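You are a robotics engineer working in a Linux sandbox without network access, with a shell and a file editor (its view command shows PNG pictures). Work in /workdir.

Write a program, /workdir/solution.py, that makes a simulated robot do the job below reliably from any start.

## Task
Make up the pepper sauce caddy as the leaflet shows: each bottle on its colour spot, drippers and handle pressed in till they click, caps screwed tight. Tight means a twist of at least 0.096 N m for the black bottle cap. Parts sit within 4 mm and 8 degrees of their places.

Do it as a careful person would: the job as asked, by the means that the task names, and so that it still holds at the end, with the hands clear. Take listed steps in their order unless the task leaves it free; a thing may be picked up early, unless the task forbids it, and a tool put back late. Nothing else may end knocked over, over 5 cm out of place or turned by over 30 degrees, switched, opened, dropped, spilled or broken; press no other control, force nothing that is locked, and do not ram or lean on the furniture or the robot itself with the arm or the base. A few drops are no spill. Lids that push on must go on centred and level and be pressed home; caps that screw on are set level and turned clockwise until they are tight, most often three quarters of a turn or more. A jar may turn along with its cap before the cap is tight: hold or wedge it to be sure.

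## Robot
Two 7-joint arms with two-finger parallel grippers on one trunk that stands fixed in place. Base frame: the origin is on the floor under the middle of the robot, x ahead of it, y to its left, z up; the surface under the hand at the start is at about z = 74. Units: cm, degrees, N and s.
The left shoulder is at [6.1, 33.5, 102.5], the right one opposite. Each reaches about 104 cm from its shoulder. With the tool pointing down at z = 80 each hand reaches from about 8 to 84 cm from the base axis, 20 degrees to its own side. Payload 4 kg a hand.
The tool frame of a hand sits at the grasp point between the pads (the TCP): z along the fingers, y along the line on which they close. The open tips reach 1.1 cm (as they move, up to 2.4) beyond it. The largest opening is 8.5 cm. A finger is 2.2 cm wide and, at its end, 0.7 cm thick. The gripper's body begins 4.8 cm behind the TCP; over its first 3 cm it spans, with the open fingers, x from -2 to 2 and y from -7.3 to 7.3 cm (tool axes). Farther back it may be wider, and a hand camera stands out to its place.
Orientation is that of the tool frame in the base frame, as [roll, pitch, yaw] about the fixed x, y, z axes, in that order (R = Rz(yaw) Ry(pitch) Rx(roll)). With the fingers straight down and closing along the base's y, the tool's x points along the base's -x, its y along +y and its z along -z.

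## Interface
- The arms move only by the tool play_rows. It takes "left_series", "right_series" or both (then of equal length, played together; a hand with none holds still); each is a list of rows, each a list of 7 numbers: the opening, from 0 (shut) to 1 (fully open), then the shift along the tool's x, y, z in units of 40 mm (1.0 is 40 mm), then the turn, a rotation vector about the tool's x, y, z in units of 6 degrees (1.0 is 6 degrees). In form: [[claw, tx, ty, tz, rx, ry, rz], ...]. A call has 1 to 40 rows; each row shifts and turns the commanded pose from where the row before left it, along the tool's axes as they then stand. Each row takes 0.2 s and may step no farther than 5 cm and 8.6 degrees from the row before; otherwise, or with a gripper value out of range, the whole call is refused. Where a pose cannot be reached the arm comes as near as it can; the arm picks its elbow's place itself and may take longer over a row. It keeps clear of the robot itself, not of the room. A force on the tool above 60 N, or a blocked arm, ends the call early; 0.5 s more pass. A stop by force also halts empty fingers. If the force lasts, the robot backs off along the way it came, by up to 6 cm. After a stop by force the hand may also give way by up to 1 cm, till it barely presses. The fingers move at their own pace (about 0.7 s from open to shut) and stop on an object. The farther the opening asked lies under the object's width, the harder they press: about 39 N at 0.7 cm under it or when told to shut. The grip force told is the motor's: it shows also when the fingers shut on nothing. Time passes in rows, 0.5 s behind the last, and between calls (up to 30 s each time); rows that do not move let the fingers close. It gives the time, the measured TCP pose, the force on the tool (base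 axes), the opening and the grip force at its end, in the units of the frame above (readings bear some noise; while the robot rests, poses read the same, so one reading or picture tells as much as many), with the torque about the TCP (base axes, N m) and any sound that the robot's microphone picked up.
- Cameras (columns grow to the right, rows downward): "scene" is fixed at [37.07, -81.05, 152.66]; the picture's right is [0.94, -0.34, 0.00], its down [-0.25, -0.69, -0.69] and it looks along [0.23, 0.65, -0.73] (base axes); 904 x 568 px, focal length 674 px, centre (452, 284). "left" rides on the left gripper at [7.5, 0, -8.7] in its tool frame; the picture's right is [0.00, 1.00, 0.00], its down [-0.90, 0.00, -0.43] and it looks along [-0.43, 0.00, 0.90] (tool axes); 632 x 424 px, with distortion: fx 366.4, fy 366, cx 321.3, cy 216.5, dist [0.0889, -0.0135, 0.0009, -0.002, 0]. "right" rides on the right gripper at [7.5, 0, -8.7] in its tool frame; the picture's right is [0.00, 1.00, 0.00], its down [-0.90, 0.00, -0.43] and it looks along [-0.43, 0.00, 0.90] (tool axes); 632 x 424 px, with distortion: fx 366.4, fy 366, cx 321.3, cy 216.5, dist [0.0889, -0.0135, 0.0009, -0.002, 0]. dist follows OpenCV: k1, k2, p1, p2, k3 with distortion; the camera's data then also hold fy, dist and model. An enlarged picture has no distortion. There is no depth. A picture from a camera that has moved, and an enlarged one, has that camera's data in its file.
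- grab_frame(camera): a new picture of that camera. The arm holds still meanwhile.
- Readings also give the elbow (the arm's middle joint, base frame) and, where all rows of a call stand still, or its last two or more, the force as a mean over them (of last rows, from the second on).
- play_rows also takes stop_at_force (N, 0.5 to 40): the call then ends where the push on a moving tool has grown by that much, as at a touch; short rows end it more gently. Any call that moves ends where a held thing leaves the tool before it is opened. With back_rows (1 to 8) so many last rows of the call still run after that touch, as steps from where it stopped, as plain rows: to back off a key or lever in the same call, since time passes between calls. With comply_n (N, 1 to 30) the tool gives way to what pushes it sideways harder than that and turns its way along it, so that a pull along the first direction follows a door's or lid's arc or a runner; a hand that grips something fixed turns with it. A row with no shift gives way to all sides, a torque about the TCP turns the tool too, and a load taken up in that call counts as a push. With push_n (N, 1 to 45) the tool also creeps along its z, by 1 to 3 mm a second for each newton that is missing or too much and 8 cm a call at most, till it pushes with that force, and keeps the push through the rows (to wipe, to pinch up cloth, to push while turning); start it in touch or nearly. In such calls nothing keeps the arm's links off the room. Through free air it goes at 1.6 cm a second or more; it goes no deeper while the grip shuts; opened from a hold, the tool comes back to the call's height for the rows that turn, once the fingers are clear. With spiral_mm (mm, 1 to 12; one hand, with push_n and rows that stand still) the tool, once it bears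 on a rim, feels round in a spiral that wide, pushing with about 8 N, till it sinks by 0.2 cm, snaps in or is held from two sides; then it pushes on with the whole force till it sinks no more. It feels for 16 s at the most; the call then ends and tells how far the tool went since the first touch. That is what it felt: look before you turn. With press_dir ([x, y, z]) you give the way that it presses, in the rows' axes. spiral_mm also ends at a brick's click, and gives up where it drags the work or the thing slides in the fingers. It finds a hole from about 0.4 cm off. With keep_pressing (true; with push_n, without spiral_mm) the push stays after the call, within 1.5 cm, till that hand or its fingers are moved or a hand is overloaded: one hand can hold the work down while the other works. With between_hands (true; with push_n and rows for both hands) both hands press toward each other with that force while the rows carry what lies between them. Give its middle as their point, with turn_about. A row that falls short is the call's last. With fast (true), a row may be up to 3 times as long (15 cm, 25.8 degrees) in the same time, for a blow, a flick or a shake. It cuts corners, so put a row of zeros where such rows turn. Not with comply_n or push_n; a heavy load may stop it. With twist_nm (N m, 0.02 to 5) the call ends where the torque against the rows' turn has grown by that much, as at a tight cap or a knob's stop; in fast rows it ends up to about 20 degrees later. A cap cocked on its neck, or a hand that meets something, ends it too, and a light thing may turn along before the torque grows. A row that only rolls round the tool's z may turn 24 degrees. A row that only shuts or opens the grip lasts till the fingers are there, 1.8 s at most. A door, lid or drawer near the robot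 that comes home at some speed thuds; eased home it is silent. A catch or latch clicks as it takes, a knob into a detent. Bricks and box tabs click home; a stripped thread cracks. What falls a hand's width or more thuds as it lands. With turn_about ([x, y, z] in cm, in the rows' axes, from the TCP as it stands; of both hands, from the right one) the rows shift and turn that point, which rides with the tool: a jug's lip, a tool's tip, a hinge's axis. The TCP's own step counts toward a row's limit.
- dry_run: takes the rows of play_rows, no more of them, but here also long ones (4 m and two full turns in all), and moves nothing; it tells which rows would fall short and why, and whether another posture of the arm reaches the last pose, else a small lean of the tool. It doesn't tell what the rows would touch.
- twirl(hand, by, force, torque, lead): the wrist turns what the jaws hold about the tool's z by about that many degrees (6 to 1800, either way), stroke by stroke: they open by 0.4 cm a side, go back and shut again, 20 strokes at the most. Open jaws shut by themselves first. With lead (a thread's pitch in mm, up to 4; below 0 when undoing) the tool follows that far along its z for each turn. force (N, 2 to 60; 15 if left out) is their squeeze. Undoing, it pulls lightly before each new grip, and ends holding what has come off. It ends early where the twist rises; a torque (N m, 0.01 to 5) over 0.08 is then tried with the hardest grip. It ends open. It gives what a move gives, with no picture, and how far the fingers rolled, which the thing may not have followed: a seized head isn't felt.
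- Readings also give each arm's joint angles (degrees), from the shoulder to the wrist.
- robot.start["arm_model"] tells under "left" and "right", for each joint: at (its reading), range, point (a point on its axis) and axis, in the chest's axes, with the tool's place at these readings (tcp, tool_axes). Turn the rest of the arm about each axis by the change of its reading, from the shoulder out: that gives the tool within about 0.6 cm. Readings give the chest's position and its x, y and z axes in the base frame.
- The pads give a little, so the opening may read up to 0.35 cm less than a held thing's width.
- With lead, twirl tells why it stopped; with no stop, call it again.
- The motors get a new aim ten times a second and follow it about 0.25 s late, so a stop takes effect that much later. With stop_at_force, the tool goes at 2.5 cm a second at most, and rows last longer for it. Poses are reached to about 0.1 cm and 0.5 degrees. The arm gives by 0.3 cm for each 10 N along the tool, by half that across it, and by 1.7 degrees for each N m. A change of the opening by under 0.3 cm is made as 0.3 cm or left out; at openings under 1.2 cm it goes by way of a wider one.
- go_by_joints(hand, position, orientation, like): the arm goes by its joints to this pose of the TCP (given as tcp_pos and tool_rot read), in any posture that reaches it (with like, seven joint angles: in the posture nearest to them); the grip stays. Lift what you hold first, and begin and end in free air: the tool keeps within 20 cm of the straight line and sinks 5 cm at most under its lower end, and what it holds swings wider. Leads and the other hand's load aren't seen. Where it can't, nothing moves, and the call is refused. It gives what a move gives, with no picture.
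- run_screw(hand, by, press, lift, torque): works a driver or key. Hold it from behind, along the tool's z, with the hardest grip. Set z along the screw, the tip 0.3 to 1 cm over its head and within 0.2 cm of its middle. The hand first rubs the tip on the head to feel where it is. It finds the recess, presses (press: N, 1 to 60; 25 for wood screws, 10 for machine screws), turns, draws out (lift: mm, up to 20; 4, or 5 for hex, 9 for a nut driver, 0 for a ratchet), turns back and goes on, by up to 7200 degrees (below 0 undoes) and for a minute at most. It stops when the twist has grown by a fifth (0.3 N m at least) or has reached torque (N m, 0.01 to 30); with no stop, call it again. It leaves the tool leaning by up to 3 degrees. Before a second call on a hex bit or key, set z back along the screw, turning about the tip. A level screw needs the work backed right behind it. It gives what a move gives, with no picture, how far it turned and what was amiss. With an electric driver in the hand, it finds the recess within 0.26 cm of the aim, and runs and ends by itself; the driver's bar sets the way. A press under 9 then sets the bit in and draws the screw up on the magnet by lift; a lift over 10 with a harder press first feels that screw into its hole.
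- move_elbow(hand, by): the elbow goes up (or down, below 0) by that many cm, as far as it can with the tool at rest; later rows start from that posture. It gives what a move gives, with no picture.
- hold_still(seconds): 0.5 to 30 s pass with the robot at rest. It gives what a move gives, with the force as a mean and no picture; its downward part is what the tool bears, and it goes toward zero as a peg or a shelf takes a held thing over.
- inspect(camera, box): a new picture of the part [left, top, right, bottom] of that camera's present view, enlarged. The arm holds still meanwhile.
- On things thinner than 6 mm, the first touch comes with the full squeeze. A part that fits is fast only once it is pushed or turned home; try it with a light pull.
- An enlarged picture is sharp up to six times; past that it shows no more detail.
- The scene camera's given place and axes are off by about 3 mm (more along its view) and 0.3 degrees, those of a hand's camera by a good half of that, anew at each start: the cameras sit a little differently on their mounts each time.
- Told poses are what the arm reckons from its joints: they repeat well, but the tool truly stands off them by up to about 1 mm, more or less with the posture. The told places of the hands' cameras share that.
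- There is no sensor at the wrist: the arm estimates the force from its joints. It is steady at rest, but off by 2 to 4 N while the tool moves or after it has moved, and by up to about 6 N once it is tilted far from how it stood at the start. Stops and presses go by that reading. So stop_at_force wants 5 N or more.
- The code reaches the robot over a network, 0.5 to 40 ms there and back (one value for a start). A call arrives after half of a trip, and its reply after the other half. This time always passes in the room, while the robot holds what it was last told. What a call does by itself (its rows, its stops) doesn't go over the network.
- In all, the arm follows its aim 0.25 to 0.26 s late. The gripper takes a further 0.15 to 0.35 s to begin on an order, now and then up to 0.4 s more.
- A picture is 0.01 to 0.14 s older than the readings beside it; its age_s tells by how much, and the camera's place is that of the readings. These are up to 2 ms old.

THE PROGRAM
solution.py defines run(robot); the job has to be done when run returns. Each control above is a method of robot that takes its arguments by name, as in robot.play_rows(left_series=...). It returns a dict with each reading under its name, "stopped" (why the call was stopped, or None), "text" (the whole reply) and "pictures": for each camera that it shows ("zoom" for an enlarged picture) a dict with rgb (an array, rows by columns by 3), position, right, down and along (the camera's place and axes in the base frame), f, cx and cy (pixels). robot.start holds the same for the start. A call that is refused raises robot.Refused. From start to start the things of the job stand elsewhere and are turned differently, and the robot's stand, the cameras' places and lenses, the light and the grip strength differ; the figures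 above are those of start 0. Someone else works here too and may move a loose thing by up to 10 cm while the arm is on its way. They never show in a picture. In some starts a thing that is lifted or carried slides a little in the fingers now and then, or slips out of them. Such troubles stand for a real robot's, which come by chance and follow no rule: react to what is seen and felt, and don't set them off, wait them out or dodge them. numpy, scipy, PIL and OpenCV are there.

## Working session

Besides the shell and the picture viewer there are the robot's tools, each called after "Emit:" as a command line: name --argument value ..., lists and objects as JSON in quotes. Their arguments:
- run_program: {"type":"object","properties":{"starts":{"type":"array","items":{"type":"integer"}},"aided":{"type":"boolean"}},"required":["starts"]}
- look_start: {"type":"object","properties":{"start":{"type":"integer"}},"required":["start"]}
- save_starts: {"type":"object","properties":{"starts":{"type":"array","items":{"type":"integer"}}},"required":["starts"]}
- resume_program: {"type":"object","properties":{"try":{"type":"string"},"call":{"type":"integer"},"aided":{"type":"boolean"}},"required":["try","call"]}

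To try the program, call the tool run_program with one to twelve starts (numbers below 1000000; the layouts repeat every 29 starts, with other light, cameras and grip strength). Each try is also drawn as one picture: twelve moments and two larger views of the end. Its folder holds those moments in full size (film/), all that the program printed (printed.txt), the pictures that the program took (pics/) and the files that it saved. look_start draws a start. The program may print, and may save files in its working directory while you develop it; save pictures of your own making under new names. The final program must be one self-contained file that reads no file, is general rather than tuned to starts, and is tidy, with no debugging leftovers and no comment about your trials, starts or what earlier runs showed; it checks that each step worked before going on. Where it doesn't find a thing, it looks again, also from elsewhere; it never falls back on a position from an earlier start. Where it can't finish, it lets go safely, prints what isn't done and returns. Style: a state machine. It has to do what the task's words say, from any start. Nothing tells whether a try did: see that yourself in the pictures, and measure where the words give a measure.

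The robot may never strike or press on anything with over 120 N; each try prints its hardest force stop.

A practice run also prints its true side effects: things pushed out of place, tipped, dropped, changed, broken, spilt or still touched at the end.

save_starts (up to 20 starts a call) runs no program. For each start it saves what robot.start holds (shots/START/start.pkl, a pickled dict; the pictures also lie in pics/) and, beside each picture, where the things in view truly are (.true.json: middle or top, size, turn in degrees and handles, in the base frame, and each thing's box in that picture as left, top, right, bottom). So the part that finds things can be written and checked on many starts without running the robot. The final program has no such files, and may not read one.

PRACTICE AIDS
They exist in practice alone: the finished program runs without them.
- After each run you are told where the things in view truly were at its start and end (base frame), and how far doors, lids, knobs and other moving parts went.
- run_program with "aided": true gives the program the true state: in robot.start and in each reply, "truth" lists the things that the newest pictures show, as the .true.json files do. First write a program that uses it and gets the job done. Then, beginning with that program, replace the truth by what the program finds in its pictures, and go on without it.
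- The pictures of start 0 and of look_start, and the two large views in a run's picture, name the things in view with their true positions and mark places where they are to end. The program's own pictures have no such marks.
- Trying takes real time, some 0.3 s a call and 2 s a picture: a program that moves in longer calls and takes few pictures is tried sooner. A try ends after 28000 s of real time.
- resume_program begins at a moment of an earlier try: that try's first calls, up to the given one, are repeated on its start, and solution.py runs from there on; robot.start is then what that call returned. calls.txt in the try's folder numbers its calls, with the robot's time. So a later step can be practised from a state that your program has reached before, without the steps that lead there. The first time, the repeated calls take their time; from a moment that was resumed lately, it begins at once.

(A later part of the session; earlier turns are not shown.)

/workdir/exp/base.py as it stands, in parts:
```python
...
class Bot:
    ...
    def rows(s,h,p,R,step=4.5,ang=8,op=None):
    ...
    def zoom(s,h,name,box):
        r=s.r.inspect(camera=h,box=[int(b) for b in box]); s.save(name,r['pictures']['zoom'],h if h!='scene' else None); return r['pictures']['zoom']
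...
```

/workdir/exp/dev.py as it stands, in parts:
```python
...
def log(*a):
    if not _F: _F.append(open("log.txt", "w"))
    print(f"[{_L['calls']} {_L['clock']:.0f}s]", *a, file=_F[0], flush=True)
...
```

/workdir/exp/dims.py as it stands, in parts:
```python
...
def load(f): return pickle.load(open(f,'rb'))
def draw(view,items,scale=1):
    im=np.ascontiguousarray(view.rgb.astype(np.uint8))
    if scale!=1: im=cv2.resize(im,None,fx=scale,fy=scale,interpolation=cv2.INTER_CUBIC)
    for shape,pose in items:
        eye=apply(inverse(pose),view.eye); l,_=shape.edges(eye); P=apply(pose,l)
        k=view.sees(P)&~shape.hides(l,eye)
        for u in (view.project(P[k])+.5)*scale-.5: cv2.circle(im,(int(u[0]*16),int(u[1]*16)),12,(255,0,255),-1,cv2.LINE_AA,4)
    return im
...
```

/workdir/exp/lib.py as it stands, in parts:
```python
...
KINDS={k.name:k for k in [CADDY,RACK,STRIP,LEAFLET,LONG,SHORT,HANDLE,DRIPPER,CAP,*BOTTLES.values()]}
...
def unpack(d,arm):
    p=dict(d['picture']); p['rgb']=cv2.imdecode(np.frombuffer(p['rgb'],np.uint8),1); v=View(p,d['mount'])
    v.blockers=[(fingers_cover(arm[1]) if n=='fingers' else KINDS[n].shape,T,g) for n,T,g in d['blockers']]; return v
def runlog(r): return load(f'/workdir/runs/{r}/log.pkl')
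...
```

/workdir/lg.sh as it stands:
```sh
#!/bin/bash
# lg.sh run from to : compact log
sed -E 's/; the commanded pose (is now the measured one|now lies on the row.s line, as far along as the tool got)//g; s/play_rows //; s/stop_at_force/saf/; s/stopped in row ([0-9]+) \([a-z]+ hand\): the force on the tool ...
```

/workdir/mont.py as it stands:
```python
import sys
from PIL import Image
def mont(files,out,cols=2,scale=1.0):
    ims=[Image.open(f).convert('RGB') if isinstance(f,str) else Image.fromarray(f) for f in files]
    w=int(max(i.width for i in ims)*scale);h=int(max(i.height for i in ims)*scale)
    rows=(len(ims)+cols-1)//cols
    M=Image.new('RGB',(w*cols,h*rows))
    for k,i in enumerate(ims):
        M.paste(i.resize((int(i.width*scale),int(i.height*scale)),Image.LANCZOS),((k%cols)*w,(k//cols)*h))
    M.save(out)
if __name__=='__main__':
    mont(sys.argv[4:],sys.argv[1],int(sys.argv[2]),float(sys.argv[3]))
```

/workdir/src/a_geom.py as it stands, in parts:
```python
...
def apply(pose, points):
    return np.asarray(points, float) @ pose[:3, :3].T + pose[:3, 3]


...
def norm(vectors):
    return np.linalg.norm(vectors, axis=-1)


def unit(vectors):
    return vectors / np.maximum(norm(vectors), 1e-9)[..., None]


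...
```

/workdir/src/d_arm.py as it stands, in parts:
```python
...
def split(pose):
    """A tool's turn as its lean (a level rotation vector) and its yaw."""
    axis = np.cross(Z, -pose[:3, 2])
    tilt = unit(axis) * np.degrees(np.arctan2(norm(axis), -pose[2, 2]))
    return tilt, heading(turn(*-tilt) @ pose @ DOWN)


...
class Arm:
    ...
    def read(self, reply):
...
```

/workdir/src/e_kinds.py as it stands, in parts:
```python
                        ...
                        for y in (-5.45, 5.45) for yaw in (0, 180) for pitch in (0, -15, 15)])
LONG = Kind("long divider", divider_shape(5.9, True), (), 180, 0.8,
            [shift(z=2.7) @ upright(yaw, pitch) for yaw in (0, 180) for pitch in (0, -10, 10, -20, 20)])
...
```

Emit:
run_program --starts '[1,2,3,4,5,7,9,13]' --aided true

```text
start 1: the program ran to its end; ended at 356 s after 170 calls; force stops 0; side effects: none; picture: runs/009_start1/film.png
truly, at the start (base frame, cm): gift caddy middle [53.3, -12.7, 76.6], turned 180.0 degrees; long pale divider middle [63.3, 13.5, 76.6], turned -89.0 degrees; short dark divider middle [67.8, 13.6, 76.6], turned -89.0 degrees; red sauce bottle middle [54.7, 35.0, 79.6], turned -77.0 degrees; yellow sauce bottle middle [80.3, 8.3, 79.6], turned -142.0 degrees; green sauce bottle middle [78.3, 0.8, 79.6], turned -85.0 degrees; brown sauce bottle middle [53.6, 5.6, 79.6], turned -116.0 degrees; white dripper middle [60.2, -52.0, 75.0], turned 72.0 degrees; black bottle cap middle [77.3, -18.3, 75.6], turned 11.0 degrees; white dripper middle [72.2, -17.0, 75.0], turned 42.0 degrees; black bottle cap middle [54.7, -27.3, 75.6], turned 143.0 degrees; white dripper middle [84.7, -42.4, 75.0], turned -61.0 degrees; black bottle cap middle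 [67.5, -3.0, 75.6], turned 103.0 degrees; white dripper middle [72.0, -51.5, 75.0], turned -124.0 degrees; black bottle cap middle [78.4, -27.6, 75.6], turned 154.0 degrees; caddy handle middle [72.3, 13.7, 82.3], turned -89.0 degrees
truly, at the end (base frame, cm): gift caddy middle [46.6, -4.9, 76.6], turned 171.0 degrees; long pale divider middle [46.7, -4.8, 77.0], turned -9.0 degrees; short dark divider middle [46.7, -4.8, 77.0], turned -99.0 degrees; red sauce bottle middle [54.7, 35.0, 79.6], turned -77.0 degrees; yellow sauce bottle middle [80.3, 8.3, 79.6], turned -142.0 degrees; green sauce bottle middle [78.3, 0.8, 79.6], turned -85.0 degrees; brown sauce bottle middle [43.6, -7.0, 80.4], turned -103.0 degrees; white dripper middle [60.2, -52.0, 75.0], turned 72.0 degrees; black bottle cap middle [77.3, -18.3, 75.6], turned 11.0 degrees; black bottle cap middle [43.6, -7.0, 86.0], turned 161.0 degrees; white dripper middle [84.7, -42.4, 75.0], turned -61.0 degrees; black bottle cap middle [67.5, -3.0, 75.6], turned 103.0 degrees; white dripper middle [72.0, -51.5, 75.0], turned -124.0 degrees; black bottle cap middle [78.4, -27.6, 75.6], turned 154.0 degrees; caddy handle middle [46.6, -4.9, 82.8], turned 171.0 degrees; divider rack middle [67.7, 13.6, 75.2], turned -89.0 degrees
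Not done: the handle does not sit in its place

start 2: the program ran to its end; ended at 362 s after 188 calls; force stops 0; side effects: none; picture: runs/009_start2/film.png
truly, at the start (base frame, cm): gift caddy middle [64.3, -8.7, 76.6], turned 179.0 degrees; long pale divider middle [63.3, 26.6, 76.6], turned -96.0 degrees; short dark divider middle [67.8, 26.2, 76.6], turned -96.0 degrees; red sauce bottle middle [69.5, 9.0, 79.6], turned -96.0 degrees; yellow sauce bottle middle [44.7, 8.3, 79.6], turned 136.0 degrees; green sauce bottle middle [54.7, 7.7, 79.6], turned 13.0 degrees; brown sauce bottle middle [55.7, 44.5, 79.6], turned -106.0 degrees; white dripper middle [69.9, 2.7, 75.0], turned 97.0 degrees; black bottle cap middle [58.3, -41.5, 75.6], turned -154.0 degrees; white dripper middle [38.4, -39.2, 75.0], turned 157.0 degrees; black bottle cap middle [52.6, 0.9, 75.6], turned -80.0 degrees; white dripper middle [77.0, -44.6, 75.0], turned 66.0 degrees; black bottle cap middle [54.0, -27.9, 75.6], turned -65.0 degrees; white dripper middle [51.9, -18.8, 75.0], turned -136.0 degrees; black bottle cap middle [46.5, -20.6, 75.6], turned 157.0 degrees; caddy handle middle [72.3, 25.7, 82.3], turned -96.0 degrees
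truly, at the end (base frame, cm): gift caddy middle [42.0, -6.0, 76.6], turned 146.0 degrees; long pale divider middle [42.1, -5.9, 77.0], turned -34.0 degrees; short dark divider middle [42.1, -6.0, 77.0], turned -124.0 degrees; red sauce bottle middle [69.5, 9.0, 79.6], turned -96.0 degrees; yellow sauce bottle middle [44.7, 8.3, 79.6], turned 136.0 degrees; green sauce bottle middle [54.7, 7.7, 79.6], turned 13.0 degrees; brown sauce bottle middle [38.3, -6.7, 80.4], turned -127.0 degrees; white dripper middle [69.9, 2.7, 75.0], turned 97.0 degrees; black bottle cap middle [58.3, -41.5, 75.6], turned -154.0 degrees; white dripper middle [38.4, -39.2, 75.0], turned 157.0 degrees; black bottle cap middle [38.3, -6.7, 86.0], turned -99.0 degrees; white dripper middle [77.0, -44.6, 75.0], turned 66.0 degrees; black bottle cap middle [54.0, -27.9, 75.6], turned -65.0 degrees; black bottle cap middle [46.5, -20.6, 75.6], turned 157.0 degrees; caddy handle middle [42.0, -6.0, 82.8], turned 146.0 degrees; dripper rack middle [65.0, -27.0, 74.6], turned -90.0 degrees

start 3: the program ran to its end; ended at 320 s after 146 calls; force stops 0; side effects: sauce handle is still touched; picture: runs/009_start3/film.png
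truly, at the start (base frame, cm): gift caddy middle [64.2, -2.0, 76.6], turned -115.0 degrees; long pale divider middle [56.7, 20.6, 76.6], turned -57.0 degrees; short dark divider middle [60.5, 23.0, 76.6], turned -57.0 degrees; red sauce bottle middle [39.9, 5.1, 79.6], turned 14.0 degrees; yellow sauce bottle middle [59.4, 44.5, 79.6], turned 40.0 degrees; green sauce bottle middle [52.2, -17.6, 79.6], turned 74.0 degrees; brown sauce bottle middle [31.2, 26.4, 79.6], turned -105.0 degrees; white dripper middle [59.9, -18.6, 75.0], turned 122.0 degrees; black bottle cap middle [46.2, -43.1, 75.6], turned 126.0 degrees; white dripper middle [51.5, -8.4, 75.0], turned -159.0 degrees; black bottle cap middle [72.2, -25.3, 75.6], turned -165.0 degrees; white dripper middle [73.5, -37.5, 75.0], turned 4.0 degrees; black bottle cap middle [74.3, -32.7, 75.6], turned -177.0 degrees; white dripper middle [74.6, -43.2, 75.0], turned -6.0 degrees; black bottle cap middle [58.5, -50.7, 75.6], turned 93.0 degrees; caddy handle middle [64.2, 25.5, 82.3], turned -57.0 degrees
truly, at the end (base frame, cm): gift caddy middle [54.6, 0.9, 76.6], turned 166.0 degrees; long pale divider middle [54.7, 1.0, 77.0], turned -14.0 degrees; short dark divider middle [54.7, 0.9, 77.0], turned -104.0 degrees; red sauce bottle middle [39.9, 5.1, 79.6], turned 14.0 degrees; yellow sauce bottle middle [59.4, 44.5, 79.6], turned 40.0 degrees; green sauce bottle middle [52.2, -17.6, 79.6], turned 74.0 degrees; brown sauce bottle middle [51.5, -1.0, 80.4], turned -108.0 degrees; white dripper middle [59.9, -18.6, 75.0], turned 122.0 degrees; black bottle cap middle [46.2, -43.1, 75.6], turned 126.0 degrees; black bottle cap middle [51.5, -1.0, 86.0], turned -167.0 degrees; white dripper middle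 [73.5, -37.5, 75.0], turned 4.0 degrees; black bottle cap middle [74.3, -32.7, 75.6], turned -177.0 degrees; white dripper middle [74.6, -43.2, 75.0], turned -6.0 degrees; black bottle cap middle [58.5, -50.7, 75.6], turned 93.0 degrees; caddy handle middle [54.3, 1.9, 93.7], turned 4.0 degrees; divider rack middle [60.4, 23.0, 75.2], turned -57.0 degrees
Not done: the caddy is not where it was

start 4: the program ran to its end; ended at 291 s after 140 calls; force stops 0; side effects: sauce handle is still touched; picture: runs/009_start4/film.png
truly, at the start (base frame, cm): gift caddy middle [53.1, 1.9, 76.6], turned -87.0 degrees; long pale divider middle [73.1, 31.4, 76.6], turned -104.0 degrees; short dark divider middle [77.5, 30.3, 76.6], turned -104.0 degrees; red sauce bottle middle [72.9, 15.2, 79.6], turned 12.0 degrees; yellow sauce bottle middle [46.7, 43.5, 79.6], turned 72.0 degrees; green sauce bottle middle [42.6, 23.8, 79.6], turned 12.0 degrees; brown sauce bottle middle [47.8, 32.1, 79.6], turned -72.0 degrees; white dripper middle [70.2, -3.4, 75.0], turned 0.0 degrees; black bottle cap middle [44.2, -11.3, 75.6], turned -117.0 degrees; white dripper middle [73.7, 7.0, 75.0], turned 119.0 degrees; black bottle cap middle [54.2, -11.5, 75.6], turned -21.0 degrees; white dripper middle [59.2, -11.6, 75.0], turned 27.0 degrees; black bottle cap middle [62.9, 6.2, 75.6], turned -107.0 degrees; white dripper middle [75.8, -3.4, 75.0], turned 121.0 degrees; black bottle cap middle [55.8, -33.5, 75.6], turned 36.0 degrees; caddy handle middle [81.8, 29.2, 82.3], turned -104.0 degrees
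truly, at the end (base frame, cm): gift caddy middle [53.5, 2.2, 76.6], turned -93.0 degrees; long pale divider middle [53.5, 2.3, 77.0], turned 87.0 degrees; short dark divider middle [53.5, 2.3, 77.0], turned 177.0 degrees; red sauce bottle middle [72.9, 15.2, 79.6], turned 12.0 degrees; yellow sauce bottle middle [46.7, 43.5, 79.6], turned 72.0 degrees; green sauce bottle middle [42.6, 23.8, 79.6], turned 12.0 degrees; brown sauce bottle middle [56.0, -0.5, 80.4], turned -98.0 degrees; white dripper middle [70.2, -3.4, 75.0], turned 0.0 degrees; black bottle cap middle [44.2, -11.3, 75.6], turned -117.0 degrees; white dripper middle [73.7, 7.0, 75.0], turned 119.0 degrees; black bottle cap middle [54.2, -11.5, 75.6], turned -21.0 degrees; black bottle cap middle [56.0, -0.5, 86.0], turned -126.0 degrees; white dripper middle [75.8, -3.4, 75.0], turned 121.0 degrees; black bottle cap middle [55.8, -33.5, 75.6], turned 36.0 degrees; caddy handle middle [54.5, 1.4, 87.7], turned -95.0 degrees; dripper rack middle [65.0, -22.0, 74.6], turned -90.0 degrees
Not done: the left arm was stopped: stopped in row 8 (left hand): the force on the tool changed by as much as was asked; the commanded pose now lies on the row's line, as far along as the tool got

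start 5: the program ran to its end; ended at 338 s after 157 calls; force stops 0; side effects: none; picture: runs/009_start5/film.png
truly, at the start (base frame, cm): gift caddy middle [73.4, -7.3, 76.6], turned -178.0 degrees; long pale divider middle [74.9, 23.2, 76.6], turned -78.0 degrees; short dark divider middle [79.3, 24.1, 76.6], turned -78.0 degrees; red sauce bottle middle [66.7, 8.4, 79.6], turned -124.0 degrees; yellow sauce bottle middle [60.5, 25.6, 79.6], turned -34.0 degrees; green sauce bottle middle [60.3, -1.5, 79.6], turned 13.0 degrees; brown sauce bottle middle [50.0, 6.2, 79.6], turned 170.0 degrees; white dripper middle [53.7, -5.7, 75.0], turned 89.0 degrees; black bottle cap middle [55.9, -26.8, 75.6], turned 10.0 degrees; white dripper middle [63.9, -18.4, 75.0], turned -59.0 degrees; black bottle cap middle [44.5, -38.6, 75.6], turned 124.0 degrees; white dripper middle [50.6, -35.4, 75.0], turned 14.0 degrees; black bottle cap middle [69.0, -18.1, 75.6], turned 138.0 degrees; white dripper middle [75.1, -31.3, 75.0], turned 58.0 degrees; black bottle cap middle [78.1, -45.0, 75.6], turned -32.0 degrees; caddy handle middle [83.7, 25.0, 82.3], turned -78.0 degrees
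truly, at the end (base frame, cm): gift caddy middle [43.4, -8.6, 76.6], turned 84.0 degrees; long pale divider middle [43.3, -8.6, 77.0], turned -96.0 degrees; short dark divider middle [43.3, -8.6, 77.0], turned -6.0 degrees; red sauce bottle middle [66.7, 8.4, 79.6], turned -124.0 degrees; yellow sauce bottle middle [60.5, 25.6, 79.6], turned -34.0 degrees; green sauce bottle middle [60.3, -1.5, 79.6], turned 13.0 degrees; brown sauce bottle middle [41.0, -5.7, 80.4], turned 170.0 degrees; black bottle cap middle [41.0, -5.7, 86.0], turned 38.0 degrees; white dripper middle [63.9, -18.4, 75.0], turned -59.0 degrees; black bottle cap middle [44.5, -38.6, 75.6], turned 124.0 degrees; white dripper middle [50.6, -35.4, 75.0], turned 14.0 degrees; black bottle cap middle [69.0, -18.1, 75.6], turned 138.0 degrees; white dripper middle [75.1, -31.3, 75.0], turned 58.0 degrees; black bottle cap middle [78.1, -45.0, 75.6], turned -32.0 degrees; caddy handle middle [43.4, -8.6, 82.8], turned -96.0 degrees; dripper rack middle [65.0, -32.0, 74.6], turned -90.0 degrees

start 7: the program ran to its end; ended at 319 s after 152 calls; force stops 0; side effects: none; picture: runs/009_start7/film.png
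truly, at the start (base frame, cm): gift caddy middle [48.1, 5.1, 76.6], turned -55.0 degrees; long pale divider middle [53.9, 29.6, 76.6], turned -99.0 degrees; short dark divider middle [58.3, 28.9, 76.6], turned -99.0 degrees; red sauce bottle middle [76.4, 11.2, 79.6], turned -98.0 degrees; yellow sauce bottle middle [81.3, 23.3, 79.6], turned 150.0 degrees; green sauce bottle middle [43.3, 21.4, 79.6], turned 6.0 degrees; brown sauce bottle middle [69.5, -8.5, 79.6], turned -72.0 degrees; white dripper middle [39.4, -33.5, 75.0], turned -119.0 degrees; black bottle cap middle [41.8, -9.7, 75.6], turned -105.0 degrees; white dripper middle [67.5, -23.9, 75.0], turned -117.0 degrees; black bottle cap middle [73.0, -15.8, 75.6], turned 79.0 degrees; white dripper middle [38.1, -26.4, 75.0], turned -46.0 degrees; black bottle cap middle [62.5, 0.6, 75.6], turned 27.0 degrees; white dripper middle [44.1, -37.5, 75.0], turned 167.0 degrees; black bottle cap middle [70.4, -1.8, 75.6], turned -161.0 degrees; caddy handle middle [62.8, 28.3, 82.3], turned -99.0 degrees
truly, at the end (base frame, cm): gift caddy middle [47.6, 5.2, 76.6], turned -60.0 degrees; long pale divider middle [47.6, 5.1, 77.0], turned 120.0 degrees; short dark divider middle [47.6, 5.2, 77.0], turned -150.0 degrees; red sauce bottle middle [76.4, 11.2, 79.6], turned -98.0 degrees; yellow sauce bottle middle [81.3, 23.3, 79.6], turned 150.0 degrees; green sauce bottle middle [43.3, 21.4, 79.6], turned 6.0 degrees; brown sauce bottle middle [51.2, 4.1, 80.4], turned -64.0 degrees; white dripper middle [39.4, -33.5, 75.0], turned -119.0 degrees; black bottle cap middle [41.8, -9.7, 75.6], turned -105.0 degrees; black bottle cap middle [73.0, -15.8, 75.6], turned 79.0 degrees; white dripper middle [38.1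, -26.4, 75.0], turned -46.0 degrees; black bottle cap middle [51.2, 4.1, 86.0], turned 24.0 degrees; white dripper middle [44.1, -37.5, 75.0], turned 167.0 degrees; black bottle cap middle [70.4, -1.8, 75.6], turned -161.0 degrees; caddy handle middle [47.6, 5.2, 82.8], turned -60.0 degrees; divider rack middle [58.4, 28.9, 75.2], turned -99.0 degrees

start 9: the program ran to its end; ended at 294 s after 137 calls; force stops 0; side effects: sauce handle is still touched; picture: runs/009_start9/film.png
truly, at the start (base frame, cm): gift caddy middle [46.1, 17.2, 76.6], turned 79.0 degrees; long pale divider middle [63.3, 12.0, 76.6], turned -53.0 degrees; short dark divider middle [66.8, 14.8, 76.6], turned -53.0 degrees; red sauce bottle middle [55.3, 31.0, 79.6], turned 159.0 degrees; yellow sauce bottle middle [82.9, 20.4, 79.6], turned -153.0 degrees; green sauce bottle middle [83.6, 3.7, 79.6], turned -72.0 degrees; brown sauce bottle middle [44.9, 44.3, 79.6], turned 101.0 degrees; white dripper middle [76.0, -8.5, 75.0], turned -74.0 degrees; black bottle cap middle [73.1, -14.9, 75.6], turned -92.0 degrees; white dripper middle [68.4, -3.7, 75.0], turned -45.0 degrees; black bottle cap middle [79.8, -16.3, 75.6], turned 99.0 degrees; white dripper middle [75.6, -29.5, 75.0], turned 33.0 degrees; black bottle cap middle [57.9, -38.8, 75.6], turned 4.0 degrees; white dripper middle [70.1, -42.2, 75.0], turned 163.0 degrees; black bottle cap middle [56.5, -8.9, 75.6], turned 35.0 degrees; caddy handle middle [70.4, 17.5, 82.3], turned -53.0 degrees
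truly, at the end (base frame, cm): gift caddy middle [40.2, 10.5, 76.6], turned 19.0 degrees; long pale divider middle [40.2, 10.4, 77.0], turned -161.0 degrees; short dark divider middle [40.2, 10.4, 77.0], turned -71.0 degrees; red sauce bottle middle [55.3, 31.0, 79.6], turned 159.0 degrees; yellow sauce bottle middle [82.9, 20.4, 79.6], turned -153.0 degrees; green sauce bottle middle [83.6, 3.7, 79.6], turned -72.0 degrees; brown sauce bottle middle [41.8, 13.8, 80.4], turned 16.0 degrees; white dripper middle [76.0, -8.5, 75.0], turned -74.0 degrees; black bottle cap middle [73.1, -14.9, 75.6], turned -92.0 degrees; black bottle cap middle [79.8, -16.3, 75.6], turned 99.0 degrees; white dripper middle [75.6, -29.5, 75.0], turned 33.0 degrees; black bottle cap middle [57.9, -38.8, 75.6], turned 4.0 degrees; white dripper middle [70.1, -42.2, 75.0], turned 163.0 degrees; black bottle cap middle [41.8, 13.8, 86.0], turned 8.0 degrees; caddy handle middle [42.2, 10.0, 93.7], turned 49.0 degrees; divider rack middle [67.0, 14.9, 75.2], turned -52.0 degrees
Not done: the caddy is not where it was

start 13: the program ran to its end; ended at 230 s after 151 calls; force stops 0; side effects: none; picture: runs/009_start13/film.png
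truly, at the start (base frame, cm): gift caddy middle [51.3, 6.6, 76.6], turned 123.0 degrees; long pale divider middle [59.9, 36.3, 76.6], turned -114.0 degrees; short dark divider middle [64.0, 34.5, 76.6], turned -114.0 degrees; red sauce bottle middle [75.7, 11.5, 79.6], turned 141.0 degrees; yellow sauce bottle middle [73.5, 49.9, 79.6], turned -13.0 degrees; green sauce bottle middle [78.9, 3.0, 79.6], turned 133.0 degrees; brown sauce bottle middle [44.4, 44.1, 79.6], turned -15.0 degrees; white dripper middle [82.7, -16.5, 75.0], turned 78.0 degrees; black bottle cap middle [72.5, -11.1, 75.6], turned -64.0 degrees; white dripper middle [50.2, -7.2, 75.0], turned -39.0 degrees; black bottle cap middle [60.1, -35.3, 75.6], turned -100.0 degrees; white dripper middle [58.0, -16.3, 75.0], turned 5.0 degrees; black bottle cap middle [68.1, 4.0, 75.6], turned -66.0 degrees; white dripper middle [72.9, -24.4, 75.0], turned 27.0 degrees; black bottle cap middle [36.6, -21.8, 75.6], turned -165.0 degrees; caddy handle middle [68.1, 32.7, 82.3], turned -114.0 degrees
truly, at the end (base frame, cm): gift caddy middle [51.5, 6.7, 76.6], turned 123.0 degrees; long pale divider middle [51.5, 6.7, 77.0], turned 123.0 degrees; short dark divider middle [51.6, 6.7, 77.0], turned -147.0 degrees; red sauce bottle middle [75.7, 11.5, 79.6], turned 141.0 degrees; yellow sauce bottle middle [73.5, 49.9, 79.6], turned -13.0 degrees; green sauce bottle middle [78.9, 3.0, 79.6], turned 133.0 degrees; brown sauce bottle middle [47.9, 7.5, 80.4], turned -58.0 degrees; white dripper middle [82.7, -16.5, 75.0], turned 78.0 degrees; black bottle cap middle [72.5, -11.1, 75.6], turned -64.0 degrees; white dripper middle [47.9, 7.5, 86.2], turned -22.0 degrees; black bottle cap middle [60.1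, -35.3, 75.6], turned -100.0 degrees; white dripper middle [58.0, -16.3, 75.0], turned 5.0 degrees; black bottle cap middle [63.8, 12.0, 75.6], turned -65.0 degrees; white dripper middle [72.9, -24.4, 75.0], turned 27.0 degrees; black bottle cap middle [36.6, -21.8, 75.6], turned -165.0 degrees; caddy handle middle [68.1, 32.7, 82.3], turned -114.0 degrees
Not done: the fingers closed to 2.2 cm on the cap
```

```bash
cd /workdir; cat > sm.py <<'E'
"compact per-step summary of runs: sm.py prefix"
import sys,glob,re
for d in sorted(glob.glob(f'runs/{sys.argv[1]}*'),key=lambda s:(s[:8],int(s.split('start')[1].split('_')[0]))):
    out=[]; t=open(d+'/log.txt').read()
    for blk in re.split(r'\n(?=\[\d+ \d+s\] plan ==)',t)[1:]:
        m=re.match(r'.*plan == (\w+)(?: of the)? ?(\w*).*?: (\w)\w+ lean (\d+)',blk)
        sup=[float(x) for x in re.findall(r'sup (\d\.\d+)',blk)]
        ent=len(re.findall(r'\] enter left',blk)); rolled=re.findall(r'rolled: ([\d]+)',blk); pushes=len(re.findall('push_n',blk))
        s=f"{m[1][:3]}{m[3]}{m[4] if m[4]!='0' else ''}"+(f" x{ent}" if ent>1 else '')+(f" s{min(sup):.2f}".replace('0.','.') if sup and min(sup)<.55 else '')+(f" r{'+'.join(rolled)}" if rolled else '')+(f" p{pushes}" if pushes>1 else '')
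        for tr in re.findall(r'TROUBLE (.*)',blk): s+=f" [{tr[:48]}]"
        out.append(s)
    print(d[5:],'|'.join(out),re.findall(r'END.*',t))
E
python3 sm.py 009
```

```text
009_start1 cadl|lonl|shol10|brol|drir|capr r720|hanl20 s.14 p2 [the handle does not sit in its place] ['END real 616 left 1']
009_start2 cadl|lonl x2|shol10 x2|brol|dril10|capl r709|hanl20 ['END real 604 left 0']
009_start3 cadl|lonl|shol|brol12|dril|capr r742|hanl23 s.13 [the caddy is not where it was] ['END real 526 left 1']
009_start4 lonl|shol x2|brol|dril|capl r709|hanl20 s.18 [the left arm was stopped: stopped in row 8 (left] ['END real 521 left 1']
009_start5 cadl15|lonl10|shol|brol|dril|capr r723|hanl20 s.17 p2 ['END real 602 left 0']
009_start7 lonl|shol20|bror12|drir|capr r723|hanl20 p2 ['END real 517 left 0']
009_start9 cadl|lonl|shol|brol|dril10|capl r724|hanl20 s.11 [the caddy is not where it was] ['END real 491 left 1']
009_start13 lonl|shol10 x5|brol|dril|capl [the fingers closed to 2.2 cm on the cap] ['END real 406 left 2']
```

```bash
cd /workdir && for s in 1 3 4 5; do echo "--- $s"; ./lg.sh 009_start$s 1 400 175 | sed -n '/plan == handle/,$p' | cut -d' ' -f3- | head -16; done; echo; ./lg.sh 009_start13 1 400 175 | sed -n '/plan == short/,/plan == brown/p;/plan == cap/,$p' | cut -d' ' -f3-
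```

```text
--- 1
plan == handle: left lean 20 at [72.23 13.58]
#25 see handle sup 0.78 [-0.08 0.01 0.03 -0.3 0 0.06] true caddy han d[-0.04 0.04 -0.03] yaw-0 tilt0
take w 1.76 F [-0.2 -0.5 -3.1]
#26 load handle sup 0.75 [-0.02 0.26 -0.05 -0.55 0.1 -0.2 ] true caddy han d[0.06 0.21 -0.2 ] yaw0 tilt1
#27 see caddy sup 0.14 [0.05 -0.02 -0.01 0 0 0.13] true gift cadd d[0.39 -0.43 0.04] yaw-9 tilt0
#28 see caddy sup 0.82 [0.51 -0.62 0.04 0 0 -8.42] true gift cadd d[-0.07 0.16 -0.01] yaw-0 tilt0
#29 load handle sup 0.78 [-0.03 0.01 0.01 -0.02 0.02 0.03] true caddy han d[0.02 0.12 -0.15] yaw-0 tilt0
#30 see caddy sup 0.83 [-0.03 -0.02 0.01 0 0 -0.03] true gift cadd d[-0.03 0.18 -0.02] yaw-0 tilt0
#31 load handle sup 0.78 [-0.01 -0.02 -0.03 0.16 -0.04 0.03] true caddy han d[0.03 0.04 -0.22] yaw-0 tilt0
enter left [0.07 -0.03 1.9 -0.1 -0.08 -0.06] misses 0
lower left [0.01 0.01 0.28 0 0.02 -0.06] misses 0
{'push_n': 30.0} off [0.06 -0.45 -1.01] F [-2.6 -4.2 20.7] T [0.22 -0.23 0.32] w 1.76 
{'push_n': 37.5} off [-0.01 -0.25 -3.35] F [-2.3 -8. 24.8] T [0.69 -0.01 0.25] w 1.67 heard: snap
press left [-0.49 0.86 -4.74 0.2 0.82 -0.26] misses 0
#32 see handle sup 0.27 [-0.08 0 0.09 -0.59 -0.44 -0.48] true caddy han d[-0.01 1.99 -0.11] yaw0 tilt0
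TROUBLE the handle does not sit in its place
--- 3
plan == handle: left lean 23 at [64.32 25.46]
#25 see handle sup 0.77 [0.02 0.34 0.12 0.78 0 0.69] true caddy han d[-0.31 -0.13 -0.12] yaw0 tilt0
take w 1.76 F [-0.4 0.6 -2.7]
#26 load handle sup 0.75 [0.07 0.26 0.31 -2.03 -0.14 1.39] true caddy han d[-0.08 0.06 -0.02] yaw0 tilt2
#27 see caddy sup 0.13 [0.02 0.22 -0.01 0 0 -1.26] true gift cadd d[0.48 -1.33 0.01] yaw-18 tilt0
#28 see caddy sup 0.16 [-0.54 -1.01 0.01 0 0 2.66] true gift cadd d[0.93 -0.06 -0.01] yaw-22 tilt0
TROUBLE the caddy is not where it was
END real 526 left 1
--- 4
plan == handle: left lean 20 at [81.79 29.28]
#25 see handle sup 0.78 [-0.03 0.02 -0.03 -0.5 0 -0.1 ] true caddy han d[0.09 -0.11 0.03] yaw0 tilt0
take w 1.76 F [0.5 0.3 -4. ]
#26 load handle sup 0.59 [-1.57 0.29 -0.83 -1. -6.42 -0.75] true caddy han d[1.04 -1.62 -0.59] yaw-3 tilt5
#27 see caddy sup 0.18 [0.03 -0.02 0.01 0 0. -0.44] true gift cadd d[0.29 0.14 -0.03] yaw-5 tilt0
#28 see caddy sup 0.80 [0.28 -0.37 -0.03 0 0. -6.02] true gift cadd d[-0.04 -0.13 0.01] yaw0 tilt0
{'saf': 12} off [0.06 -0.33 1.73] F [0.5 -0.8 -3. ] T [-0.09 0.06 -0.03] w 1.76 | STOP8 | 
TROUBLE the left arm was stopped: STOP8
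END real 521 left 1
--- 5
plan == handle: left lean 20 at [83.75 25.01]
#25 see handle sup 0.80 [-0.04 0.03 -0.08 -0.17 0 -0.01] true caddy han d[0.03 0.04 0.08] yaw-0 tilt0
take w 1.75 F [-0.7 -2.1 1.6]
#26 load handle sup 0.73 [0.13 0.01 -0.2 0.07 0.28 -0.15] true caddy han d[0.02 0.09 -0.21] yaw-0 tilt0
#27 see caddy sup 0.17 [0.07 -0.08 -0.02 0 0 -0.31] true gift cadd d[-0.45 -0.41 -0.05] yaw-7 tilt0
#28 see caddy sup 0.86 [0.49 -0.61 -0.03 0 0 -7.63] true gift cadd d[0.06 0.04 -0.03] yaw0 tilt0
#29 load handle sup 0.78 [0.02 0.08 0.03 -0.17 -0.03 -0.02] true caddy han d[0.04 -0.01 -0.11] yaw0 tilt0
#30 see caddy sup 0.90 [-0.03 -0.03 0.02 0 0 0.02] true gift cadd d[0.09 0.01 -0.05] yaw0 tilt0
#31 load handle sup 0.76 [-0.03 0.02 0 -0.31 0.12 0.09] true caddy han d[0.1 -0.02 -0.13] yaw0 tilt0
enter left [-0.03 -0.02 1.88 -0.31 -0.07 0.03] misses 0
{'saf': 9} off [0.02 0.03 0.38] F [-0.3 -0.9 2.5] T [-0.09 0.19 0.01] w 1.75 | STOP22 | 
lower left [-0.06 0.07 0.17 -0.21 -0.17 0.13] misses 0
{'push_n': 30.0} off [0.54 -0.29 -1.64] F [5.7 -0.7 17.9] T [0.05 0.32 0.1 ] w 1.75 
{'push_n': 37.5} off [0.66 -0.02 -2.72] F [12.9 -0.4 30.9] T [0.17 0.7 0.07] w 1.51 heard: snap
press left [0.36 1.4 -4.19 0.19 -0.97 0.13] misses 0
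#32 see handle sup 0.82 [0.03 -0.17 0.01 -0.16 -0.19 -0.4 ] true long pale d[-0.04 0.02 -0.06] yaw-0 tilt0

plan == short divider: left lean 10 at [64.12 34.65]
#5 see short divider sup 0.75 [-0.03 0.06 -0.15 0.4 0 0.12] true short dar d[-0.18 -0.16 0.15] yaw-0 tilt0
take w 0.81 F [-1.7 0.7 0.1]
#6 load short divider sup 0.73 [-0.04 -0.01 0.12 0 0. -0.18] true short dar d[-0.03 -0.06 0.22] yaw-0 tilt0
#7 see caddy sup 0.75 [0.04 -0.09 0 0 0 0 ] true gift cadd d[-0.23 -0.09 0.05] yaw0 tilt0
{'saf': 7} off [0. -0.02 0.61] F [-0.4 0.8 1.7] T [-0.23 -0.05 0.27] w 0.81 | STOP10 | 
#8 load short divider sup 0.68 [-0.11 0 0.07 -0.07 -0.64 0.04] true short dar d[0.01 -0.01 0.17] yaw-0 tilt0
enter left [0.07 0.04 4.18 0.14 -0.54 0.16] misses 0
#9 load short divider sup 0.71 [0.06 -0.02 0.05 0.04 0.89 -0.01] true short dar d[-0.02 -0.06 0.28] yaw-0 tilt0
#10 see caddy sup 0.78 [0.05 0.02 -0.02 0 0 0.02] true gift cadd d[-0.18 -0.12 0.07] yaw0 tilt0
{'saf': 7} off [-0.09 -0.06 0.43] F [-0.4 -0.5 1.5] T [-0.1 -0.06 0.18] w 0.81 | STOP10 | 
#11 load short divider sup 0.69 [0.11 0.05 -0.05 -0.3 0.33 0.16] true short dar d[-0.09 0 0.18] yaw0 tilt0
enter left [-0.08 0.07 4.1 0.32 0.69 0.02] misses 1
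#12 load short divider sup 0.73 [-0.1 -0.06 0.04 0.42 -0.47 -0.14] true short dar d[-0.06 -0.04 0.19] yaw-0 tilt0
#13 see caddy sup 0.77 [-0.03 0.01 -0.01 0 0 -0.03] true gift cadd d[-0.19 -0.09 0.08] yaw0 tilt0
{'saf': 7} off [0.02 0.11 0.51] F [0.4 -1.2 1.6] T [0.01 -0.03 0.25] w 0.81 | STOP11 | 
#14 load short divider sup 0.69 [-0.1 0.03 0 -0.13 -0.6 -0.07] true short dar d[0.07 0.09 0.23] yaw0 tilt0
enter left [0.1 0.03 4.15 0.1 -0.49 -0.17] misses 2
#15 load short divider sup 0.75 [0.12 -0.02 0.02 0.19 0.82 0.01] true short dar d[-0.04 -0.06 0.28] yaw0 tilt0
#16 see caddy sup 0.75 [0.02 -0.03 -0.01 0 0 -0.01] true gift cadd d[-0.21 -0.12 0.09] yaw0 tilt0
{'saf': 7} off [-0.02 -0.04 0.5 ] F [-0.8 -0.8 1.1] T [0.16 -0.12 0.17] w 0.81 | STOP10 | 
#17 load short divider sup 0.70 [-0.11 0.02 -0.02 -0.11 -0.72 -0.01] true short dar d[0.04 0.05 0.3 ] yaw-0 tilt0
enter left [0.1 -0.11 4.19 -0.18 -0.6 0.29] misses 3
#18 load short divider sup 0.74 [0.09 0 0.04 0.15 0.62 0.02] true short dar d[0.02 -0.01 0.28] yaw0 tilt0
#19 see caddy sup 0.78 [-0.01 0.02 0 0 0 0 ] true gift cadd d[-0.2 -0.1 0.09] yaw0 tilt0
{'saf': 7} off [0. -0.07 0.36] F [-2.4 -2.1 3.5] T [0. -0.17 0.3 ] w 0.81 | STOP11 | 
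#20 load short divider sup 0.71 [-0.09 -0.02 0 -0.31 -0.65 -0.01] true short dar d[0.13 0.06 0.31] yaw-1 tilt0
enter left [0.22 -0.07 3.97 -0.02 -0.73 -0.2 ] misses 4
lower left [0.12 -0.01 -0.26 0.37 -0.73 -0.13] misses 4
#21 see short divider sup 0.89 [-0.06 0.03 -0.05 0.02 0.01 -0.28] true short dar d[-0.07 -0.01 0.13] yaw0 tilt0
plan == brown bottle: left lean 0 at [44.47 44.2 ]
plan == cap of the brown bottle: left lean 0 at [68.28 4.05]
#30 see cap sup 0.83 [0.01 0.01 -0.04 0 0 0. ] true black bot d[-0.19 -0.06 0.04] yaw24 tilt0
TROUBLE the fingers closed to 2.2 cm on the cap
at [68.29 4.06 73.96]
[]
END real 406 left 2
```

```bash
cd /workdir && ls runs/009_start*/pics | grep -c zoom; cat > tmp/x.py <<'E'
exec(open('/workdir/exp/lib.py').read())
ims=[]
for r,i in (('009_start4',26),('009_start13',9),('009_start13',11)):
    f=runlog(r)['fits'][i]; v=unpack(f['view'],f['arm']); ims.append(draw(v,[(KINDS[f['kind']].shape,f['after'])]))
import os
for s in (1,2,5,7):
    for j in sorted(glob.glob(f'runs/009_start{s}/pics/*.json')):
        if 'true' in j: continue
        d=json.load(open(j))
        if d.get('position',[0,0,0])[1]<-70 and 'zoom' in j:
            print(j); ims.append(cv2.resize(np.array(Image.open(j[:-5]+'.png').convert('RGB')),(632,424)))
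mont(ims[:9],'tmp/a.png',3,.85)
E
python3 tmp/x.py
```

```text
518
```

View /workdir/tmp/a.png

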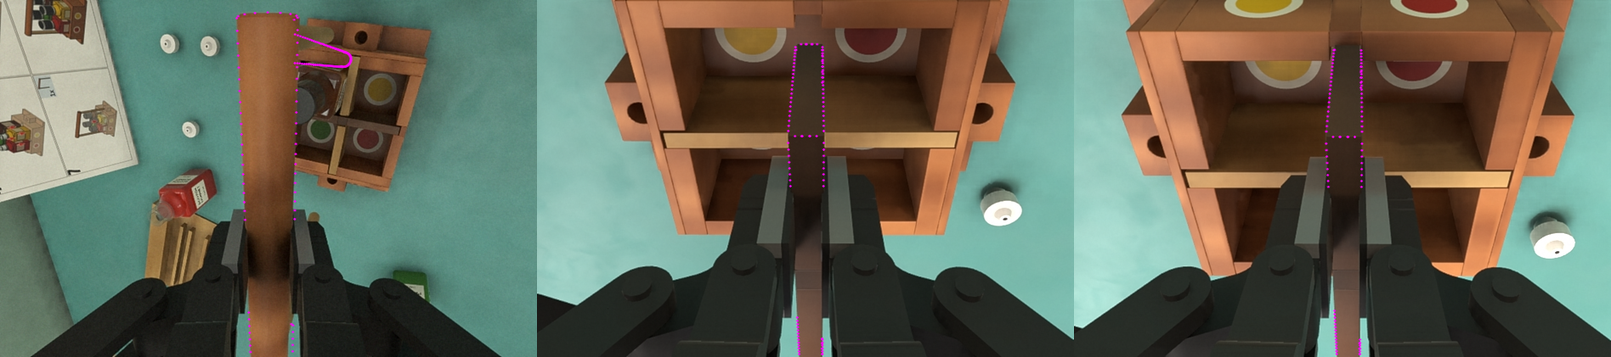

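```bash
cd /workdir && ls runs/009_start2/pics | tail -22 | tr '\n' ' '; cat $(ls runs/009_start2/pics/*zoom*.json | grep -v true | tail -3 | head -1) | cut -c1-600
```

```text
172_zoom.json 172_zoom.png 188_zoom.json 188_zoom.png 190_zoom.json 190_zoom.png 197_zoom.json 197_zoom.png 198_zoom.json 198_zoom.png 200_zoom.json 200_zoom.png 201_zoom.json 201_zoom.png 202_zoom.json 202_zoom.png 203_zoom.json 203_zoom.png 211_zoom.json 211_zoom.png 218_zoom.json 218_zoom.png {"position": [12.19, -2.59, 191.07], "right": [0.1216, -0.9926, 0.0], "down": [-0.9081, -0.1112, -0.4037], "along": [0.4007, 0.0491, -0.9149], "f": 4714.9, "cx": 364.4, "cy": -707.0, "age_s": 0.048}
```

```bash
cd /workdir && cat > tmp/x.py <<'E'
exec(open('/workdir/exp/lib.py').read())
ims=[]
for s in (1,2,5,7):
    for j in sorted(glob.glob(f'runs/009_start{s}/pics/*zoom.json')):
        d=json.load(open(j))
        if d['position'][2]>125:
            print(j,d['position']); ims.append(cv2.resize(np.array(Image.open(j[:-5]+'.png').convert('RGB')),(452,284)))
mont(ims[:8],'tmp/a.png',4,1)
E
python3 tmp/x.py
```

```text
runs/009_start1/pics/176_zoom.json [41.93, -6.22, 191.91]
runs/009_start1/pics/177_zoom.json [41.93, -6.22, 191.91]
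runs/009_start2/pics/202_zoom.json [12.19, -2.59, 191.07]
runs/009_start2/pics/203_zoom.json [12.19, -2.59, 191.07]
runs/009_start5/pics/168_zoom.json [43.53, 24.09, 176.69]
runs/009_start5/pics/169_zoom.json [43.53, 24.09, 176.69]
runs/009_start7/pics/167_zoom.json [25.58, -5.97, 175.27]
runs/009_start7/pics/168_zoom.json [25.58, -5.97, 175.27]
```

View /workdir/tmp/a.png

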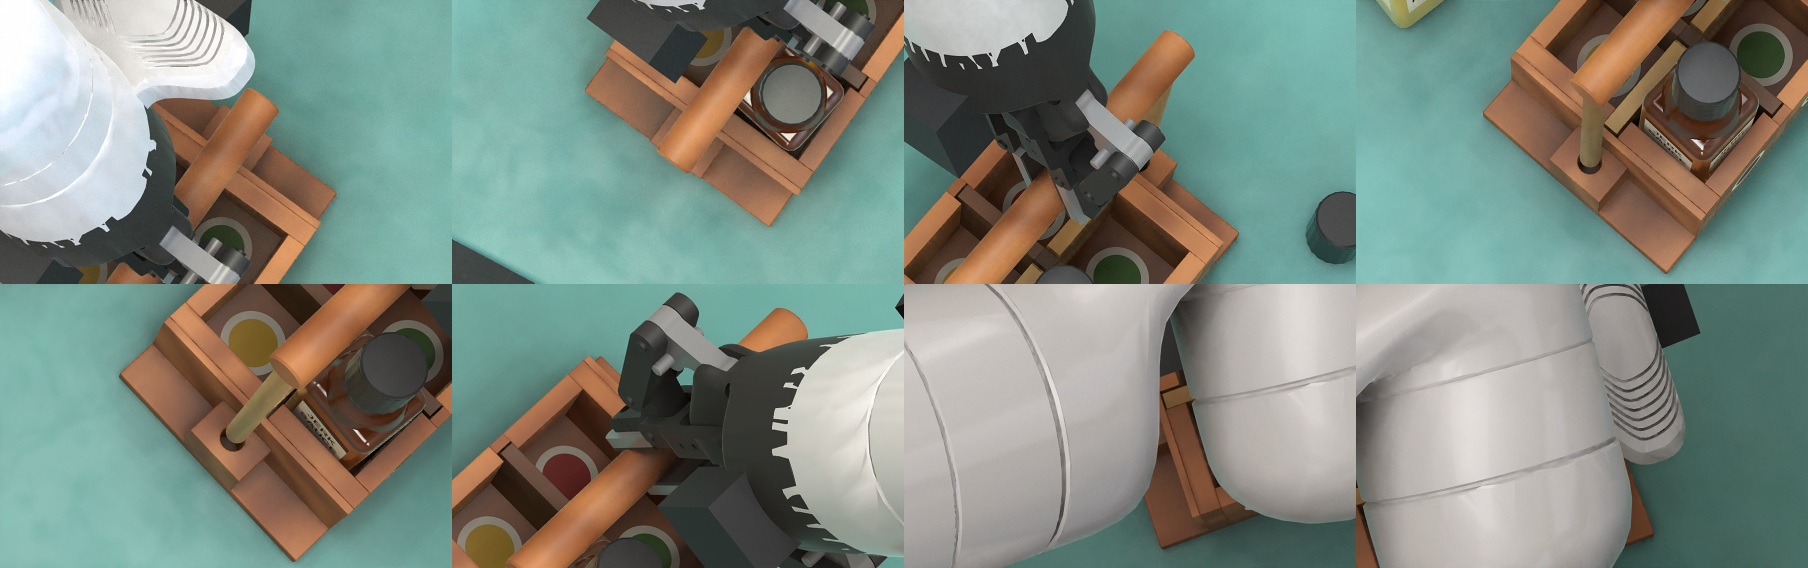

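```bash
cd /workdir && cat > exp/bias.py <<'E'
exec(open('/workdir/exp/lib.py').read())
import collections,os
TN={'caddy':'gift caddy','long divider':'long pale divider','short divider':'short dark divider','handle':'caddy handle','dripper':'white dripper','cap':'black bottle cap'}
S=collections.defaultdict(list)
for d in sorted(glob.glob(f'runs/{sys.argv[1]}*')):
    L=runlog(os.path.basename(d)); rows=[]
    for f in L['fits']:
        if f['support']<.6: continue
        name=TN.get(f['kind'],f['kind'].replace(' ',' sauce ')); P=f['after']
        ts=[t for t in f['truth'] if t['name']==name]
        if not ts: continue
        e=min((np.array(t['centre'])-apply(P,[0,0,t['size'][2]/2]) for t in ts),key=norm)
        if norm(e)<.8: rows.append((f['kind'].split()[-1][:6] if 'bottle' in f['kind'] else f['kind'],f['tag'],f['state'],e,f['arm'][0]))
    ref=np.median([r[3] for r in rows if r[0]=='caddy' and r[1]=='see'],0)
    for k,tag,st,e,T in rows:
        x=unit(T[:2,0]); e=e-ref
        S[k,tag,st if tag=='see' else ''].append([e[:2]@x,e[1]*x[0]-e[0]*x[1],e[2]])
for k in sorted(S): a=np.array(S[k]); print(k,len(a),'mean',a.mean(0),'sd',a.std(0))
E
python3 exp/bias.py 009; grep -n "twirl" runs/009_start9/log.txt runs/009_start3/log.txt | cut -c1-300; grep -n twirl runs/009_start9/calls.txt runs/009_start4/calls.txt
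```

```text
('bottle', 'load', '') 8 mean [0.01 0.04 0.01] sd [0.07 0.08 0.06]
('bottle', 'see', 'aim') 8 mean [-0.05  0.04 -0.  ] sd [0.07 0.09 0.03]
('bottle', 'see', 'approach') 8 mean [-0.01  0.03 -0.02] sd [0.08 0.06 0.05]
('bottle', 'see', 'check') 7 mean [-0.04  0.04 -0.02] sd [0.05 0.07 0.04]
('caddy', 'load', '') 5 mean [ 0.   -0.02 -0.03] sd [0.04 0.06 0.03]
('caddy', 'see', 'aim') 40 mean [-0.01  0.02  0.  ] sd [0.05 0.05 0.02]
('caddy', 'see', 'approach') 5 mean [ 0.01 -0.01  0.03] sd [0.02 0.06 0.05]
('caddy', 'see', 'check') 5 mean [-0.01  0.   -0.01] sd [0.03 0.02 0.01]
('cap', 'load', '') 7 mean [0.07 0.03 0.06] sd [0.14 0.12 0.05]
('cap', 'see', 'approach') 8 mean [0.02 0.02 0.03] sd [0.1  0.09 0.06]
('cap', 'see', 'check') 7 mean [ 0.02 -0.03  0.03] sd [0.12 0.08 0.04]
('dripper', 'load', '') 8 mean [-0.02  0.02 -0.  ] sd [0.06 0.11 0.05]
('dripper', 'see', 'aim') 7 mean [0.02 0.05 0.01] sd [0.09 0.11 0.03]
('dripper', 'see', 'approach') 8 mean [-0.04  0.   -0.  ] sd [0.08 0.1  0.05]
('dripper', 'see', 'check') 8 mean [-0.02  0.02  0.03] sd [0.09 0.11 0.03]
('handle', 'load', '') 14 mean [ 0.01 -0.   -0.09] sd [0.03 0.08 0.06]
('handle', 'see', 'approach') 7 mean [-0.05  0.02 -0.02] sd [0.08 0.06 0.06]
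('handle', 'see', 'check') 3 mean [ 0.01 -0.03  0.05] sd [0.01 0.05 0.01]
('long divider', 'load', '') 17 mean [-0.02  0.01 -0.05] sd [0.11 0.06 0.07]
('long divider', 'see', 'approach') 8 mean [ 0.01  0.03 -0.02] sd [0.07 0.06 0.03]
('long divider', 'see', 'check') 8 mean [-0.04 -0.02 -0.12] sd [0.07 0.06 0.07]
('short divider', 'load', '') 27 mean [0.17 0.01 0.19] sd [0.09 0.06 0.09]
('short divider', 'see', 'approach') 8 mean [-0.01  0.03  0.05] sd [0.05 0.09 0.05]
('short divider', 'see', 'check') 8 mean [0.06 0.02 0.04] sd [0.1  0.06 0.08]
runs/009_start9/log.txt:54:[124 277s]      twirl {'by': 1000, 'force': 20, 'torque': 0.15, 'lead': 2.5} off [-0.08 -0.11 -0.51] F [ 1.5  0.9 -0.7] T [-0.02  0.16 -0.16] w 4.33 | the twist at the wrist rose to the torque asked for | fingers rolled: 724.0 / strokes: 6 / stopped: the twist at the wrist
runs/009_start3/log.txt:52:[131 295s]      twirl {'by': 1000, 'force': 20, 'torque': 0.15, 'lead': 2.5} off [-0.1   0.   -0.56] F [-0.5 -0.2 -1.3] T [ 0.16 -0.08 -0.07] w 4.44 | the twist at the wrist rose to the torque asked for | fingers rolled: 742.0 / strokes: 7 / stopped: the twist at the wrist
runs/009_start9/calls.txt:124:124 277.1 s twirl
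runs/009_start4/calls.txt:126:126 268.8 s twirl
```

```bash
cd /workdir && cat > exp/tq.py <<'E'
np.set_printoptions(precision=2, suppress=True)
def run(robot):
    side="left"
    def tell(tag,r):
        T=r.get("truth",[]); p=np.array(r[side+"_tcp_pos"])
        g=lambda n:min([t for t in T if n in t["name"]] or [dict(yaw=0,centre=[0,0,0])],key=lambda t:norm(np.array(t["centre"])-p))
        snd=[l for l in r["text"].split("\n") if l.startswith(("heard","fingers"))]
        print(tag,"y%.1f"%r[side+"_tool_rot"][2],"z%.2f"%p[2],"Fz",r[side+"_ft_force"][2],"Tz",r[side+"_ft_torque"][2],"cad",g("gift")["yaw"],"bot",g("brown")["yaw"],"cap",g("cap")["yaw"],g("cap")["centre"][2],(r["stopped"] or "")[:70],snd)
    tell("start",robot.start)
    for by in (300,300,400):
        r=robot.twirl(hand=side,by=by,force=20,torque=0.06,lead=2.5); r2=robot.grab_frame(camera=side); r["truth"]=r2["truth"]; tell("twirl",r)
        if r["stopped"]: break
    o=2.2/8.5
    P=lambda rows,**k:robot.play_rows(**{side+"_series":rows},**k)
    tell("shut",P([[o,0,0,0,0,0,0]]))
    tell("push",P([[o,0,0,0,0,0,0]]*6,push_n=15,keep_pressing=True))
    for lim in (.1,.1,.15,.15):
        tell("tw%.2f"%lim,P([[o,0,0,0,0,0,0]]*3+[[o,0,0,0,0,0,.25]]*30,push_n=15,twist_nm=lim))
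    tell("down",P([[o,0,0,.1,0,0,0]]))
    for i in range(12): tell("step",P([[o,0,0,0,0,0,.5]]))
E
cat src/a_geom.py exp/tq.py > solution.py
```

```text
(no output)
```

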